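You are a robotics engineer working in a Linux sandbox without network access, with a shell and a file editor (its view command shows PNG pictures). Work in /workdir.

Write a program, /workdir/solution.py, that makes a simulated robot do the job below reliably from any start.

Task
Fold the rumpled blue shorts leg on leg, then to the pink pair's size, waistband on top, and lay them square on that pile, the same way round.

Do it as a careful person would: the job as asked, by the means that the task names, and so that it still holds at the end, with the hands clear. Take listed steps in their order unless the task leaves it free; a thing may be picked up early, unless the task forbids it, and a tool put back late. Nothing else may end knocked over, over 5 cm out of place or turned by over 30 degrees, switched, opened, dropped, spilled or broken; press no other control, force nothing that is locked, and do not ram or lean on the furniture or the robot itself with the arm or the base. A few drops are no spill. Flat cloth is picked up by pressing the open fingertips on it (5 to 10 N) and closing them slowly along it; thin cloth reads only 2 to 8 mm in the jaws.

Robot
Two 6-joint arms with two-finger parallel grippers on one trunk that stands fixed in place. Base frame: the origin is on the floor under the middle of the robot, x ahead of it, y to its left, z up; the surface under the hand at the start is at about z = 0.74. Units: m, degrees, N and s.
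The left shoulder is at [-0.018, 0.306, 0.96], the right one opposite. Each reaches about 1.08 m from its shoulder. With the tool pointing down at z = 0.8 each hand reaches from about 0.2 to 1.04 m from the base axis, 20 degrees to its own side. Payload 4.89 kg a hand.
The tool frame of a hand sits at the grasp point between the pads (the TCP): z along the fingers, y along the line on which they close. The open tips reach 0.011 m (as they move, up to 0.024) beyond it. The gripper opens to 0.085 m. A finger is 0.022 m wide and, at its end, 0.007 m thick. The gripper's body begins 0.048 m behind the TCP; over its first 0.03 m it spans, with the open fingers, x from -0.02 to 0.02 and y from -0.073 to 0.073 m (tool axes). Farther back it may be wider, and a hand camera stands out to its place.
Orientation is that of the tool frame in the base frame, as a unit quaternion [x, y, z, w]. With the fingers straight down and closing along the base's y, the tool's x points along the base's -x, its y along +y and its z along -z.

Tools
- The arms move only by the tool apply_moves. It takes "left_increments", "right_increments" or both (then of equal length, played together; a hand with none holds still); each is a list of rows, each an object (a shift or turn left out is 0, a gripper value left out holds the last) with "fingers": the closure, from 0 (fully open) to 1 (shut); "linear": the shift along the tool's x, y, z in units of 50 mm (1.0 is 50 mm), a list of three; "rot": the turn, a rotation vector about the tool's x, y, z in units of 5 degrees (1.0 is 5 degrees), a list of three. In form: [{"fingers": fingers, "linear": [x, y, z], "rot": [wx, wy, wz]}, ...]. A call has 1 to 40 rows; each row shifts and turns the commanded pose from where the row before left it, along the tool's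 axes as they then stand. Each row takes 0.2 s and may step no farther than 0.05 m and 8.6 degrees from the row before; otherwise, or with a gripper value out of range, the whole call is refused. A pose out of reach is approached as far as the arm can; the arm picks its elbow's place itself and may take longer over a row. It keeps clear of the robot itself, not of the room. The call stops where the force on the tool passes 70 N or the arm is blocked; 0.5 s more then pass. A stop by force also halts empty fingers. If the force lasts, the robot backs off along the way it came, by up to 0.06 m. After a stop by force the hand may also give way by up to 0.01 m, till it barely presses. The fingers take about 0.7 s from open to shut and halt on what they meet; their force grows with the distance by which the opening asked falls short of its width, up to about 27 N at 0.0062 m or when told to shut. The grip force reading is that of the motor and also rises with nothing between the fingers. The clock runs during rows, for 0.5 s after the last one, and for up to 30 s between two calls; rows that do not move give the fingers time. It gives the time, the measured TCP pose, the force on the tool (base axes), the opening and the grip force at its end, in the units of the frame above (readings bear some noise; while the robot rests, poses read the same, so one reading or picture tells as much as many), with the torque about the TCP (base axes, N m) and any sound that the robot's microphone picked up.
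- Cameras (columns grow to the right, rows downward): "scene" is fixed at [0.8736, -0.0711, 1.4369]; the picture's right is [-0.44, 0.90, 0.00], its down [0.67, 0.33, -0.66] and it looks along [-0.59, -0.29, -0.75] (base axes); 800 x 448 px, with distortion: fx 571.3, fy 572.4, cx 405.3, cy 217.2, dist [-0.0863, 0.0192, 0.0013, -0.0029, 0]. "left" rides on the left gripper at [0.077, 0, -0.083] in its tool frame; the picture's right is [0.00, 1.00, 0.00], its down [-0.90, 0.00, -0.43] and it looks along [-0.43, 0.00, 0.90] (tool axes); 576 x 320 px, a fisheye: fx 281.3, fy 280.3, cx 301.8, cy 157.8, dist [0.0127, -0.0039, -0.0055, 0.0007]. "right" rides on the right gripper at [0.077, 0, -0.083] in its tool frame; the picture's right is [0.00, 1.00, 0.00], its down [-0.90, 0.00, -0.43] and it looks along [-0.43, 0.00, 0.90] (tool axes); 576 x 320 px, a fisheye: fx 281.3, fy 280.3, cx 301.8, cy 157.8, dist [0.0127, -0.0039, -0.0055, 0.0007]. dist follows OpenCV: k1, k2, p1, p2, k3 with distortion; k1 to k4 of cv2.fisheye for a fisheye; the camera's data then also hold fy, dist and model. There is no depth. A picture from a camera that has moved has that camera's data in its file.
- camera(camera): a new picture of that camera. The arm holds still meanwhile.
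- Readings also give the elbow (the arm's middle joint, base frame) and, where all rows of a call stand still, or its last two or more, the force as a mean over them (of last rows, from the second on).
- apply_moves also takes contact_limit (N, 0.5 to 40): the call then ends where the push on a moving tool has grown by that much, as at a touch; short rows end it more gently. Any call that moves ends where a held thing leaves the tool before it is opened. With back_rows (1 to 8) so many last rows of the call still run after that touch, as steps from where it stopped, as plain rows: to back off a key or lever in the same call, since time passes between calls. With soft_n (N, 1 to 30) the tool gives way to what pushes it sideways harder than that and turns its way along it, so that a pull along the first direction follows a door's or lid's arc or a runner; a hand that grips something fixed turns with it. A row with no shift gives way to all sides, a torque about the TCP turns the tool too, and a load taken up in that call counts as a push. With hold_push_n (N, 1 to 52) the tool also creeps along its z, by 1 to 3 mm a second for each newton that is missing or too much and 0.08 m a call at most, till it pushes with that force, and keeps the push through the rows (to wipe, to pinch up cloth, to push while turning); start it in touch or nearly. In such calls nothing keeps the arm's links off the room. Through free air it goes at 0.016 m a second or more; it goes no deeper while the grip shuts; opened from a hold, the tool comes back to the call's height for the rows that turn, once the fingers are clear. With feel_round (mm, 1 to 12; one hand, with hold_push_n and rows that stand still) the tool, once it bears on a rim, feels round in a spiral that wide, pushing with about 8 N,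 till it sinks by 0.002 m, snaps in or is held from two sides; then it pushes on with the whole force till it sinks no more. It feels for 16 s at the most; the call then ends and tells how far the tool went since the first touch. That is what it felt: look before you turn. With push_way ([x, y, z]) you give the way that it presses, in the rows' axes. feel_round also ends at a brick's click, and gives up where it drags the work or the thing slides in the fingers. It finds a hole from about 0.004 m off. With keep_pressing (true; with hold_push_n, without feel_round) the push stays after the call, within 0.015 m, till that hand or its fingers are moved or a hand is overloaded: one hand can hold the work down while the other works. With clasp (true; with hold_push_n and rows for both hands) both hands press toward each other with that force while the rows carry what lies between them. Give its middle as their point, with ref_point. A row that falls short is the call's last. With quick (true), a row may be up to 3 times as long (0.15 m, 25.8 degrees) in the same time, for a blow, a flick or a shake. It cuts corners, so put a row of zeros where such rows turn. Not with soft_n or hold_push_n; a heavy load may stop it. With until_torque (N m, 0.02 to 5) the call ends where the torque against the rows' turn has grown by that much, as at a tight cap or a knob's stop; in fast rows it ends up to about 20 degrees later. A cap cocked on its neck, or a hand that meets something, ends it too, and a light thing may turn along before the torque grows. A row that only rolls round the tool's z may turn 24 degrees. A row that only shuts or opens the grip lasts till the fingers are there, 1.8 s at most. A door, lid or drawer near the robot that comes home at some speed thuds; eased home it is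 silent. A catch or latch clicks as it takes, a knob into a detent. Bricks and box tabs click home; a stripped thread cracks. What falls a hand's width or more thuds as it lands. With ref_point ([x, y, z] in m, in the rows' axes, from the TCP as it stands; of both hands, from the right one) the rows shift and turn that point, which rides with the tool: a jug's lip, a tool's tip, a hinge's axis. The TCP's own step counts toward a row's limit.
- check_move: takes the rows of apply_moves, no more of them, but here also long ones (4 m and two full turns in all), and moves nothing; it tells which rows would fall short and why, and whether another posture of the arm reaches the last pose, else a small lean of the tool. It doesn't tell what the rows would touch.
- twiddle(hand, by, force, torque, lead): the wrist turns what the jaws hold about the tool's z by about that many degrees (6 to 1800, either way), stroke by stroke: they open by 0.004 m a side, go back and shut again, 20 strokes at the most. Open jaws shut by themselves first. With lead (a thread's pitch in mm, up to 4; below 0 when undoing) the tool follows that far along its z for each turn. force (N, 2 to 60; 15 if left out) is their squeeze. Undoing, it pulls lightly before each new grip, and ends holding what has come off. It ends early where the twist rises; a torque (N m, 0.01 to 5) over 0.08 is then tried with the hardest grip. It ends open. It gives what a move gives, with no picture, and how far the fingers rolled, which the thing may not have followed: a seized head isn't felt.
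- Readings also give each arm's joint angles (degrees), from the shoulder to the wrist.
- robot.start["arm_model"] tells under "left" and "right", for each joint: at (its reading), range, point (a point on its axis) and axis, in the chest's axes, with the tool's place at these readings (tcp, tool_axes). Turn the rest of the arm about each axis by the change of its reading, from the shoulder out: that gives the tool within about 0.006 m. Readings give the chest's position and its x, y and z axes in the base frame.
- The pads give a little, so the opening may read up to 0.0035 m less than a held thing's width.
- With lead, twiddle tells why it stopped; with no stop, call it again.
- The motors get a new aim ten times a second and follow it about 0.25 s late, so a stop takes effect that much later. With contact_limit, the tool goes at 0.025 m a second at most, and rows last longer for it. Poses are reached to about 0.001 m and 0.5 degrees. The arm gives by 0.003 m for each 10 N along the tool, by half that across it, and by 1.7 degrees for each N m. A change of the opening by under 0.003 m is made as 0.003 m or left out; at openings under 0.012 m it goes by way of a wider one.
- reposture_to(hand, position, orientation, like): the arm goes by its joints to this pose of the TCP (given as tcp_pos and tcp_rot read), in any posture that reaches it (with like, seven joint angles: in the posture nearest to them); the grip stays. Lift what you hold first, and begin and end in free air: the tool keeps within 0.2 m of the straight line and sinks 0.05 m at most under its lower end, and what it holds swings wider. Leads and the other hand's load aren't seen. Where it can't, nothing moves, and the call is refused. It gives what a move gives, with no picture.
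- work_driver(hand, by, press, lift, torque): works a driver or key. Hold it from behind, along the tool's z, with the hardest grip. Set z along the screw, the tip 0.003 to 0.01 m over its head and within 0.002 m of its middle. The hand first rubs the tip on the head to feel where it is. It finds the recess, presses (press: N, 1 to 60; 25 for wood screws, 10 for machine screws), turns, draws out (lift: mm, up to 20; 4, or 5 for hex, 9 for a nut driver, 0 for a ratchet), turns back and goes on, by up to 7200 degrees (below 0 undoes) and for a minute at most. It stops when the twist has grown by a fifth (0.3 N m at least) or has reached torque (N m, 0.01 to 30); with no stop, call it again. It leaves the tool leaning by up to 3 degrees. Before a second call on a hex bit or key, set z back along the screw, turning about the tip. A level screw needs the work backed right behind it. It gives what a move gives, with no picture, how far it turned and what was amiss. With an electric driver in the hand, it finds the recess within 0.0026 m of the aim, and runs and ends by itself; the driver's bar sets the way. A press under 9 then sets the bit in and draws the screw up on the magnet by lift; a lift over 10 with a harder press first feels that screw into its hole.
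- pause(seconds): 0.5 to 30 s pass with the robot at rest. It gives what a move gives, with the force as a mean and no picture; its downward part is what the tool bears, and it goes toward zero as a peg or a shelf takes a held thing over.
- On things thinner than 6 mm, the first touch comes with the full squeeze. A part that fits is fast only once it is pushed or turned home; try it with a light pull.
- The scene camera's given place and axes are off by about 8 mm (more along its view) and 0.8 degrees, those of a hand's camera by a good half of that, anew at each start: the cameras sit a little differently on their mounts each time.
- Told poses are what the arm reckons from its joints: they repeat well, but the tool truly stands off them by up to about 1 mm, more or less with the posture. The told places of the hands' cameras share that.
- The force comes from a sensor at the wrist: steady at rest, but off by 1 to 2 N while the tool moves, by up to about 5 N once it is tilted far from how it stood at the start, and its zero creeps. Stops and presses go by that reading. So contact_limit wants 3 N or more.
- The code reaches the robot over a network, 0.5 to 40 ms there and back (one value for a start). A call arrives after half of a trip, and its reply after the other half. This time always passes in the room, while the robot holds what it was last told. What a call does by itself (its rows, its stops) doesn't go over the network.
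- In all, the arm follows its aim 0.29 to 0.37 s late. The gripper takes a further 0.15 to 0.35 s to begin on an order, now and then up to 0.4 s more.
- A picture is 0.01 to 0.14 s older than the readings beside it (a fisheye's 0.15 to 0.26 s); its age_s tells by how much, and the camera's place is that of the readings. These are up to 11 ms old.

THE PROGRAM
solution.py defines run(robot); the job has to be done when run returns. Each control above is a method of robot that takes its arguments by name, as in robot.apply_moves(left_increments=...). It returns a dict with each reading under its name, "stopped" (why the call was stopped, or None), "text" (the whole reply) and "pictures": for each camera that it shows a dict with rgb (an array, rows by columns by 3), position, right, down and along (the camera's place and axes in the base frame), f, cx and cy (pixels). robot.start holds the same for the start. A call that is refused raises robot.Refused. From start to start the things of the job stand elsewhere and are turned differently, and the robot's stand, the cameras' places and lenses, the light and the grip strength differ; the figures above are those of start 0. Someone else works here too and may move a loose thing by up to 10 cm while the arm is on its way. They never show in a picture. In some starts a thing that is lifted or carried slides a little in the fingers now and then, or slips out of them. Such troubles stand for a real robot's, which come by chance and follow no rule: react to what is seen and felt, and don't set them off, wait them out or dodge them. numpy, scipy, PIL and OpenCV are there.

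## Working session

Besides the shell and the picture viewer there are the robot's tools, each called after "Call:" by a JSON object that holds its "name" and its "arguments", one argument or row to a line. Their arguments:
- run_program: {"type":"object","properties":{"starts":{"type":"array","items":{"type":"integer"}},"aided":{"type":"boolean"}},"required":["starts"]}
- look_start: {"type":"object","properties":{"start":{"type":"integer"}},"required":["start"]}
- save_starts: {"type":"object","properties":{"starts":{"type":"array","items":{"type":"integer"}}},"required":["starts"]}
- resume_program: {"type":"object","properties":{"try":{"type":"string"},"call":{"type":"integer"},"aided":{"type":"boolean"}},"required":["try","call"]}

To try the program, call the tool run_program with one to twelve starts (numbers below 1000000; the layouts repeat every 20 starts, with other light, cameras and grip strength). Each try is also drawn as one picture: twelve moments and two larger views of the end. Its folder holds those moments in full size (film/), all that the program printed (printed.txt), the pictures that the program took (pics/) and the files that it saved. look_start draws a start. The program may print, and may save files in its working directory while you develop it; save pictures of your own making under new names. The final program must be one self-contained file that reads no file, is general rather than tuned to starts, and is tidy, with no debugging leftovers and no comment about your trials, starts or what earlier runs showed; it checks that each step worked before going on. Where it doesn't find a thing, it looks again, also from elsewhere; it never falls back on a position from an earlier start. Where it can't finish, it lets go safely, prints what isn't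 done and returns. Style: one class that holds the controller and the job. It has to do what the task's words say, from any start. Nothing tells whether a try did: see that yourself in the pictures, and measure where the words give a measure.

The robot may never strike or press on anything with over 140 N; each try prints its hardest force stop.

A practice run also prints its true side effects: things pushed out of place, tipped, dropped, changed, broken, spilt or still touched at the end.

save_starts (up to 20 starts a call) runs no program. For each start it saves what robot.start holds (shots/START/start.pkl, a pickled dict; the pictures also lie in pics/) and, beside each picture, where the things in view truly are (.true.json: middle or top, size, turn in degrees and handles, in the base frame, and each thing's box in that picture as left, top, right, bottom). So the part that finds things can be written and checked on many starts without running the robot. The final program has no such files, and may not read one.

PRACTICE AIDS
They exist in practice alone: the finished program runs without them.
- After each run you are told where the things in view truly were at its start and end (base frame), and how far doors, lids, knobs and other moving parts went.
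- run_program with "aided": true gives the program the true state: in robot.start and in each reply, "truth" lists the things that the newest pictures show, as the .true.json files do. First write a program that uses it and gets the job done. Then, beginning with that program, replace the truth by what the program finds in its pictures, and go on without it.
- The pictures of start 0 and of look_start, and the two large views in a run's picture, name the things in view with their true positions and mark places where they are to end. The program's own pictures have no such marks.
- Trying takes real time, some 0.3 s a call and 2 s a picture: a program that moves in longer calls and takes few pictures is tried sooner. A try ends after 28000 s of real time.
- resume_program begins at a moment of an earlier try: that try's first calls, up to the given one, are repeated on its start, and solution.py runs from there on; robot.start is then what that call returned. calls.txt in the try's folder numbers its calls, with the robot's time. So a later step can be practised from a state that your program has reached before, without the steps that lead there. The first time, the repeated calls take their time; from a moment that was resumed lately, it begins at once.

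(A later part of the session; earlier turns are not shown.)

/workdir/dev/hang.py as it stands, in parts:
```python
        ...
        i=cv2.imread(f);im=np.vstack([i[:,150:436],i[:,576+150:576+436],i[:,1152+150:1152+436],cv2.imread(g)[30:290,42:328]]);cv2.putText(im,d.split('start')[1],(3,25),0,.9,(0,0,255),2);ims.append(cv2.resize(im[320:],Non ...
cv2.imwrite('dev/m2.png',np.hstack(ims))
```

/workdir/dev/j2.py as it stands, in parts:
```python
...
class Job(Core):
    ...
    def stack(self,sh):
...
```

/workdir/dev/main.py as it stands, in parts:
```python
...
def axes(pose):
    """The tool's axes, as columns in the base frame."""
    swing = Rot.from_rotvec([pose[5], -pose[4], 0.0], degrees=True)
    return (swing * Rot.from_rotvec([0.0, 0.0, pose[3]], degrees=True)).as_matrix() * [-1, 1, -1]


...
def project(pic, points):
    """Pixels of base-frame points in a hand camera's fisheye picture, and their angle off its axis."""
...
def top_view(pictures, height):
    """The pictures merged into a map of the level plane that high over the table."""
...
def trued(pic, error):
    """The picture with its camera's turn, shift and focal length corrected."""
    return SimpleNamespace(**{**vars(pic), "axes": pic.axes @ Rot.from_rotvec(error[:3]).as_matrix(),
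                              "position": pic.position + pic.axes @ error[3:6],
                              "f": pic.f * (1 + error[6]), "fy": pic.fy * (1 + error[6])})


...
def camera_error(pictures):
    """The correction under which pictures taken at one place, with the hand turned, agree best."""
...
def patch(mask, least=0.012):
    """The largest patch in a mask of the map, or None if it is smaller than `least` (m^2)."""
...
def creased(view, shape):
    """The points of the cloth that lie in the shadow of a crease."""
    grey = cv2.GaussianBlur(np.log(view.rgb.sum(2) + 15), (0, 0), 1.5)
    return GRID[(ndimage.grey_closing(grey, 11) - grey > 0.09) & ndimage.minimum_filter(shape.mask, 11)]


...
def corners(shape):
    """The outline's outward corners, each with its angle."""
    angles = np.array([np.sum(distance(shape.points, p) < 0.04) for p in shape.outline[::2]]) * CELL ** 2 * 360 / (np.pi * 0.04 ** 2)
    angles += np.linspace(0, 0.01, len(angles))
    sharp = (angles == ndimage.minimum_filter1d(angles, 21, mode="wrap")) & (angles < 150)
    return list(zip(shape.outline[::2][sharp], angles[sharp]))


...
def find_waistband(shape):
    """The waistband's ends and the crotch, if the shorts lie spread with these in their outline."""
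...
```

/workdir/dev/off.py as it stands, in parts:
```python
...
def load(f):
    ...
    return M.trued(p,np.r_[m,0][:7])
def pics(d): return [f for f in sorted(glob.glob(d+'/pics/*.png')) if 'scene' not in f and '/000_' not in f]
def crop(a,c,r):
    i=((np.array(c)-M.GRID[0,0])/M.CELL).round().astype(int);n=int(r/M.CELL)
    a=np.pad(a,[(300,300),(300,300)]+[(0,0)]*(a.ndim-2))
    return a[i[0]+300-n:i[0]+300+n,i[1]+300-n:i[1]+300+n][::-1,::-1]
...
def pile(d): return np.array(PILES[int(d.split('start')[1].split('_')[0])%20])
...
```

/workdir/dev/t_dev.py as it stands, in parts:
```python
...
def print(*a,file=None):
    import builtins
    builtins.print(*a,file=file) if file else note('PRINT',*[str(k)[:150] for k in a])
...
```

View /workdir/dev/m1.png

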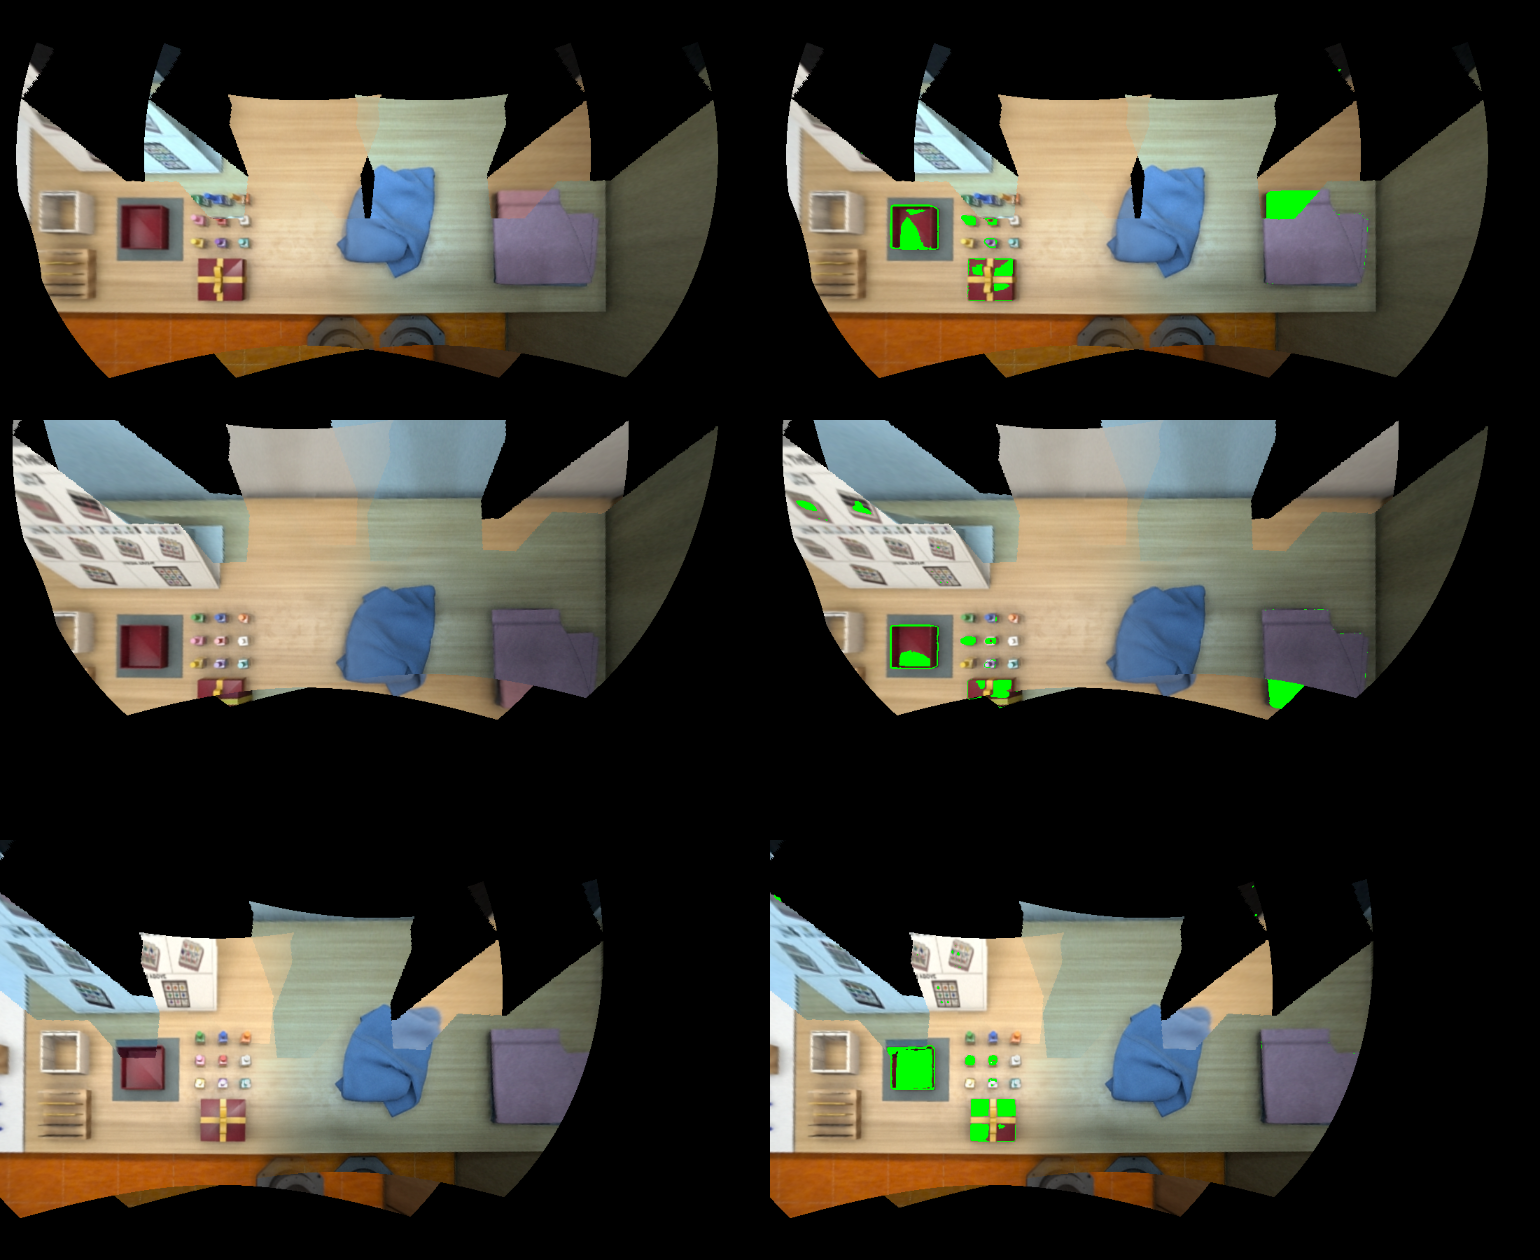

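```bash
cd /workdir && cat > /tmp/b.py <<'E'
import sys,os;sys.path.insert(0,'/workdir/dev')
import off
from off import *
off.mounts=lambda d:{h:np.zeros(7) for h in M.HANDS}
P=pics('runs/044_start2018');k=[i for i,f in enumerate(P) if '574_' in f][0]
ims=[]
for n in (1,3,7):
    v=M.top_view([load(f) for f in P[k:k+n]],.042);s=M.patch(v.blue);print(n,s and (s.centre,s.area))
    im=np.clip(v.rgb,0,255).astype(np.uint8);im2=im.copy();im2[v.blue]=(0,255,0)
    ims.append(np.hstack([im[::-1,::-1,::-1],im2[::-1,::-1,::-1]]))
cv2.imwrite('dev/m2.png',cv2.resize(np.vstack(ims),None,fx=.55,fy=.55))
E
python3 /tmp/b.py; SZ=150 COLS=13 python3 dev/seq.py 044 2011 2018
```

```text
1 (array([ 0.71790079, -0.28217389]), 0.074992)
3 (array([ 0.71790079, -0.28217389]), 0.074992)
7 (array([ 0.71928042, -0.28201416]), 0.073432)
2018 161_right.png P1.67 [304 324] [ 6. 26. 28. -6.]
2018 169_right.png P10.80 [324 330] [  26. -140.   28.  166.]
2018 351_right.png P1.09 [281 310] [  4.  15.   6. -12.]
2018 358_right.png P9.61 [285 315] [ -14. -141.   28.  148.]
2018 574_right.png P0.50 [280 302] [10. -2. -0. -0.]
2018 594_right.png P0.61 [278 300] [ 8. -2. -0. -2.]
2018 613_right.png P0.50 [280 302] [10. -2. -0. -0.]
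2018 633_right.png P0.50 [278 302] [ 8. -2. -0. -0.]
2018 652_right.png P0.61 [280 300] [10. -2. -0. -2.]
2018 671_right.png P0.61 [278 300] [ 8. -2. -0. -2.]
2018 691_right.png P0.61 [278 300] [ 8. -2. -0. -2.]
2018 710_right.png P0.61 [280 300] [10. -2. -0. -2.]
2011 528_right.png P1.27 [290 306] [-4. -4. 22.  8.]
2011 535_right.png P12.40 [292 310] [  -2. -182.   22.  190.]
```

View /workdir/dev/m2.png

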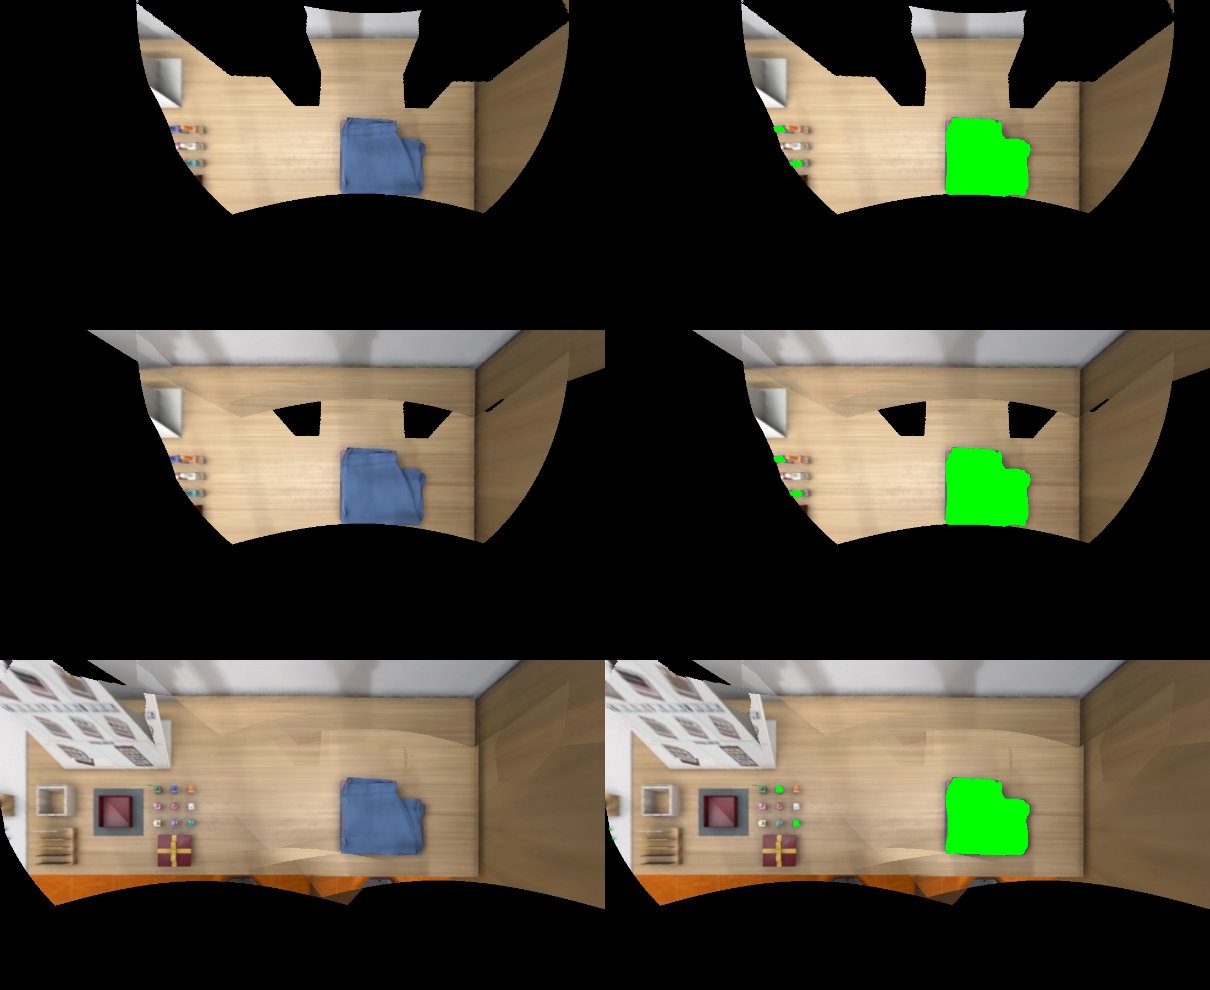

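View /workdir/dev/m1.png

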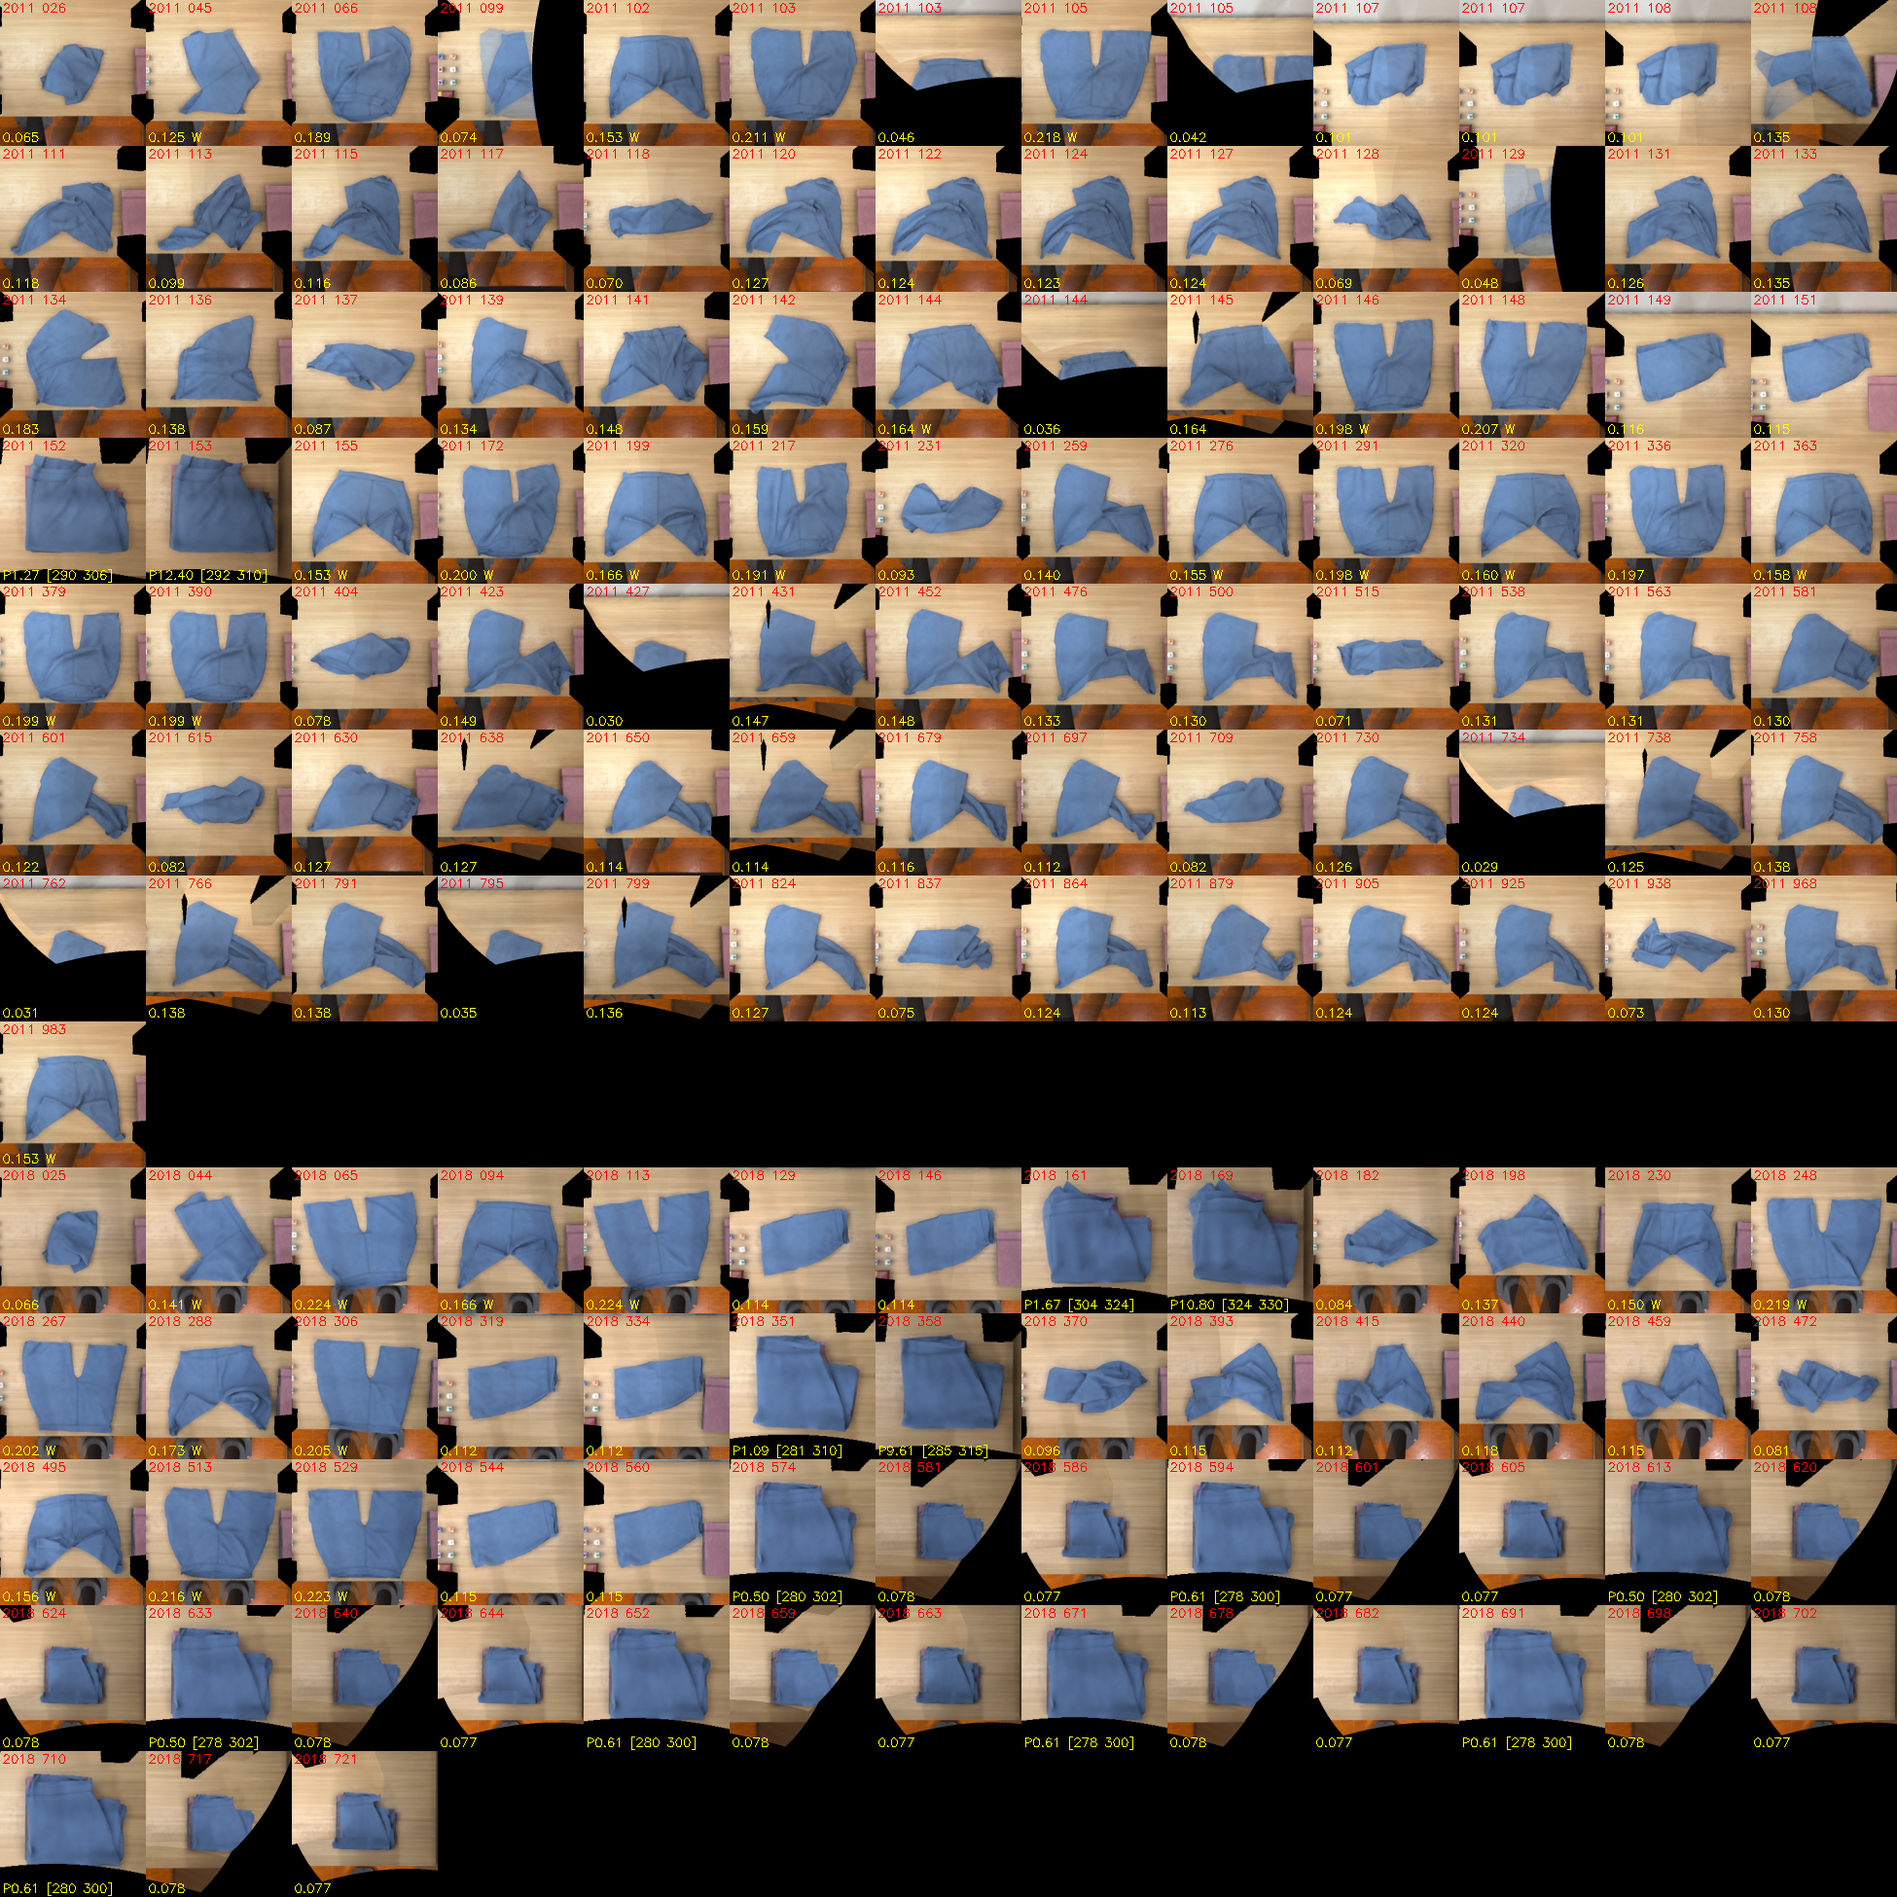

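```bash
cd /workdir && cat > /tmp/c.py <<'E'
import glob
for d in sorted(glob.glob('runs/04[34]_*')):
    L=[l.split() for l in open(d+'/calls.txt')];seg=[];out=[]
    for i,l in enumerate(L):
        seg.append(l)
        if l[3]=='camera' and (i+1==len(L) or L[i+1][3]!='camera'):
            t0=float(L[i-len(seg)][1]) if i>=len(seg) else 0
            ts=[t0]+[float(s[1]) for s in seg];D=[round(b-a,1) for a,b,s in zip(ts,ts[1:],seg) if s[3]=='apply_moves'];seg=[]
            k=[j for j in range(5,len(D)-3) if D[j]>2.5 and D[j-1]<1.25]
            if k:
                n=0
                while D[k[0]-1-n]<1.25:n+=1
                out.append(f'{D[k[0]]}/{n}')
    print(d[-4:],' '.join(out[:24]))
E
python3 /tmp/c.py; cat > /tmp/d.py <<'E'
import sys,os,pickle;sys.path.insert(0,'/workdir/dev')
import off
from off import *
from multiprocessing import Pool
off.mounts=lambda d:{h:np.zeros(7) for h in M.HANDS}
def ch(rgb):
    r,g,b=np.log(rgb+5.).T;return np.column_stack([b-r,r+b-2*g])
def one(d):
    P=pics(d)[:2];c=pile(d);R=[]
    for f in P:
        p=load(f);rgb=cv2.GaussianBlur(p.rgb.astype(float),(0,0),1.5)
        def at(x0,x1,y0,y1,z):
            g=np.stack(np.meshgrid(np.linspace(x0,x1,20)+c[0],np.linspace(y0,y1,20)+c[1],[z]),-1).reshape(-1,3)
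            px=M.project(p,g)[0].round().astype(int);ok=(px>=0).all(1)&(px<[576,320]).all(1);px=px[ok];px=px[p.free[px[:,1],px[:,0]]>0]
            return np.median(ch(rgb[px[:,1],px[:,0]]),0) if len(px)>20 else np.full(2,np.nan)
        table=at(-.18,.15,.68,.82,.74) if 'left' in f else at(-.18,.15,.18,.27,.74);pink=at(-.1,.05,-.05,.12,.77)
        px=rgb[::3,::3][p.free[::3,::3]>0];px=px[px.sum(1)>30]
        e1=np.median(ch(px),0);br=px[px[:,1]>np.median(px[:,1])];e2=np.median(ch(br),0)
        R.append((d[5:],f[-9:-4],table,pink,e1,e2))
    return R
D=sorted(glob.glob('runs/03[2-9]_*')+glob.glob('runs/04*'));seen={}
for d in D: seen[d.split('start')[1]]=d
with Pool(2) as p: R=sum(p.map(one,[d for k,d in seen.items() if k.isdigit()]),[])
np.set_printoptions(precision=2,suppress=True,linewidth=160)
T,K,E1,E2=(np.array([r[i] for r in R]) for i in (2,3,4,5));q=[0,2,16,50,84,98,100]
print(len(R))
for n,a in (('table',T),('pink',K),('pink-table',K-T),('e1-table',E1-T),('e2-table',E2-T),('pink-e1',K-E1),('pink-e2',K-E2),('e2',E2)): print(n,np.nanpercentile(a,q,axis=0).T.tolist().__repr__()[:0],*np.nanpercentile(a,q,axis=0).T)
for i in np.argsort(-np.abs(T[:,0]-np.nanmedian(T[:,0])))[:8]: print(R[i])
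E
python3 /tmp/d.py
```

```text
1000 3.2/5 3.2/1 3.1/2 3.2/2 5.2/6 4.3/12 4.5/5 3.2/2 3.2/2 2.6/1
1001 3.9/1 4.0/4 3.0/1
1002 3.0/3 3.0/4 3.9/1
1003 3.1/2 3.0/2
1005 4.0/1 3.1/2 4.7/9 4.6/7 3.4/4 2.9/1
1006 4.6/2 3.7/4 3.8/2 3.6/1
1007 3.1/1 3.0/3 3.1/2 3.3/1
1009 3.9/3 3.1/5
1011 4.2/2 3.1/2 3.1/2 4.4/10 3.1/2 3.2/3 2.7/1
1013 3.1/2 3.0/3 3.3/1
1016 4.0/1 3.7/4 4.0/5 4.3/2 4.2/6 3.9/2 2.7/1
1018 4.1/2 3.1/3 3.1/14 3.1/1 3.1/13 3.1/2 3.2/9 3.1/2 3.1/9 3.1/2 3.1/2 3.3/4 3.2/15 3.2/2 3.2/13 3.1/2 3.1/3 3.1/13 3.2/1 4.1/14 4.0/14 3.1/2 3.0/1
2000 3.2/1 3.3/1 4.3/12 3.2/2 3.3/2 5.3/11 3.2/1 3.2/2 3.0/1
2004 3.8/3 3.8/3
2005 4.1/2 3.3/2
2008 
2010 3.3/2 3.1/4
2011 3.4/1 3.3/2 4.4/10 3.2/2 4.3/7 3.1/2 4.4/9 3.2/2 4.4/13 4.4/2 4.0/2 4.3/12 3.1/2 4.3/14 3.1/2 5.2/6 4.5/7 4.3/10 5.2/10 4.4/11 4.7/12 5.2/4 4.6/6 3.2/1
2012 3.2/2 3.1/4
2014 3.8/1 3.8/4 3.5/1
2015 3.1/1 3.0/3
2017 3.9/1 3.9/3 3.0/1 4.0/2 4.5/6 4.4/3 4.7/2 4.8/3
2018 3.1/2 2.9/3 4.8/1 3.0/2 3.1/1 3.9/16 3.0/3 3.2/2 3.9/8 3.0/1 5.0/1 3.8/8 3.2/12 3.8/5 2.9/9 3.0/4 3.0/2
2019 3.3/1 3.0/3 4.3/10 3.3/3 3.0/2
216
table  [-0.69 -0.64 -0.54 -0.45 -0.35 -0.25 -0.06] [-0.23 -0.21 -0.17 -0.13 -0.1  -0.07 -0.04]
pink  [-0.46 -0.42 -0.35 -0.27 -0.21 -0.15  0.12] [0.25 0.27 0.3  0.34 0.37 0.41 0.42]
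pink-table  [-0.08  0.03  0.11  0.18  0.25  0.26  0.27] [0.42 0.42 0.44 0.47 0.51 0.53 0.53]
e1-table  [-0.34 -0.22 -0.11 -0.    0.07  0.11  0.15] [-0.04 -0.04 -0.03 -0.    0.03  0.05  0.05]
e2-table  [-0.12 -0.09 -0.04  0.04  0.09  0.13  0.18] [-0.03 -0.03 -0.01  0.    0.03  0.04  0.05]
pink-e1  [0.1  0.13 0.15 0.17 0.2  0.31 0.33] [0.41 0.42 0.45 0.47 0.5  0.51 0.52]
pink-e2  [-0.06  0.03  0.12  0.15  0.17  0.18  0.19] [0.4  0.42 0.44 0.46 0.49 0.5  0.51]
e2  [-0.62 -0.58 -0.49 -0.41 -0.35 -0.24 -0.02] [-0.22 -0.2  -0.15 -0.12 -0.09 -0.07 -0.05]
('044_start2008', 'right', array([-0.06, -0.19]), array([0.12, 0.29]), array([-0.07, -0.21]), array([-0.02, -0.19]))
('036_start58', '_left', array([-0.17, -0.16]), array([-0.14,  0.27]), array([-0.39, -0.19]), array([-0.24, -0.17]))
('036_start49', '_left', array([-0.18, -0.13]), array([-0.18,  0.33]), array([-0.32, -0.14]), array([-0.29, -0.14]))
('037_start63', 'right', array([-0.69, -0.16]), array([-0.45,  0.36]), array([-0.63, -0.13]), array([-0.62, -0.14]))
('041_start119', 'right', array([-0.68, -0.23]), array([-0.42,  0.3 ]), array([-0.6 , -0.19]), array([-0.59, -0.2 ]))
('037_start65', 'right', array([-0.67, -0.17]), array([-0.42,  0.35]), array([-0.6 , -0.14]), array([-0.58, -0.14]))
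('032_start21', 'right', array([-0.66, -0.19]), array([-0.42,  0.33]), array([-0.59, -0.17]), array([-0.58, -0.17]))
('034_start7', '_left', array([-0.24, -0.14]), array([-0.16,  0.32]), array([-0.35, -0.15]), array([-0.31, -0.14]))
```

```bash
cd /workdir && sed -i "s|sorted(glob.glob(d+'/pics/\*.png'))|sorted(glob.glob(d+'/pics/*.png'),key=lambda f:int(f.split('/')[-1].split('_')[0]))|" dev/off.py && cat > /tmp/e.py <<'E'
import sys,os,pickle;sys.path.insert(0,'/workdir/dev')
import off
from off import *
from multiprocessing import Pool
off.mounts=lambda d:{h:np.zeros(7) for h in M.HANDS}
def groups(d):
    P=pics(d);G=[];i=0
    while i<len(P):
        n=2 if 'left' in P[i] else 1;G.append(P[i:i+n]);i+=n
    return G
def one(a):
    g,err=a
    pc=[M.trued(load(f),err[h]) for f,h in zip(g,M.HANDS)]
    if abs(pc[0].axes[0,0])<.7: return None
    v=M.top_view(pc,.008);b=M.patch(v.blue)
    if not b: return None
    b.creases=M.creased(v,b);b.rgb=np.clip(crop(v.rgb,b.centre,.38),0,255).astype(np.uint8);b.w=M.find_waistband(b);b.cs=M.corners(b);del b.mask
    return g[0].split('start')[1][:4],int(g[0].split('/')[-1].split('_')[0]),b
A=[]
for d in sorted(glob.glob('runs/04[34]_*')):
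    if '2008' in d: continue
    G=groups(d)
    if len(G)<15: continue
    err={h:M.camera_error([load(g[j]) for g in G[1:4]]) for j,h in enumerate(M.HANDS)}
    A+=[(g,err) for g in G[4:] if len(g)==2]
with Pool(2) as p: R=[r for r in p.map(one,A) if r]
pickle.dump(R,open('/tmp/fin.pkl','wb'))
E
python3 /tmp/e.py; cat > /tmp/f.py <<'E'
import sys,os,pickle;sys.path.insert(0,'/workdir/dev')
from off import *
R=pickle.load(open('/tmp/fin.pkl','rb'));ims=[];SZ=240
for s,n,b in R:
    if s==sys.argv[1] and int(sys.argv[2])<=n<=int(sys.argv[3]):
        im=cv2.resize(b.rgb[...,::-1],(SZ,SZ),interpolation=cv2.INTER_AREA)
        for p,a in b.cs:
            q=tuple((((.38-(p-b.centre))/.76*SZ)[::-1]).astype(int).tolist());cv2.circle(im,q,2,(0,0,255),-1);cv2.putText(im,'%d'%a,(q[0]-10,q[1]-4),0,.35,(0,0,200),1)
        cv2.putText(im,f'{n} {b.area:.3f} {"W" if b.w else ""}',(2,12),0,.42,(0,0,0),1);ims.append(im)
while len(ims)%8: ims.append(ims[0]*0)
cv2.imwrite('dev/m1.png',np.vstack([np.hstack(ims[i:i+8]) for i in range(0,len(ims),8)]))
E
python3 /tmp/f.py 2011 0 1070
```

```text
(no output)
```

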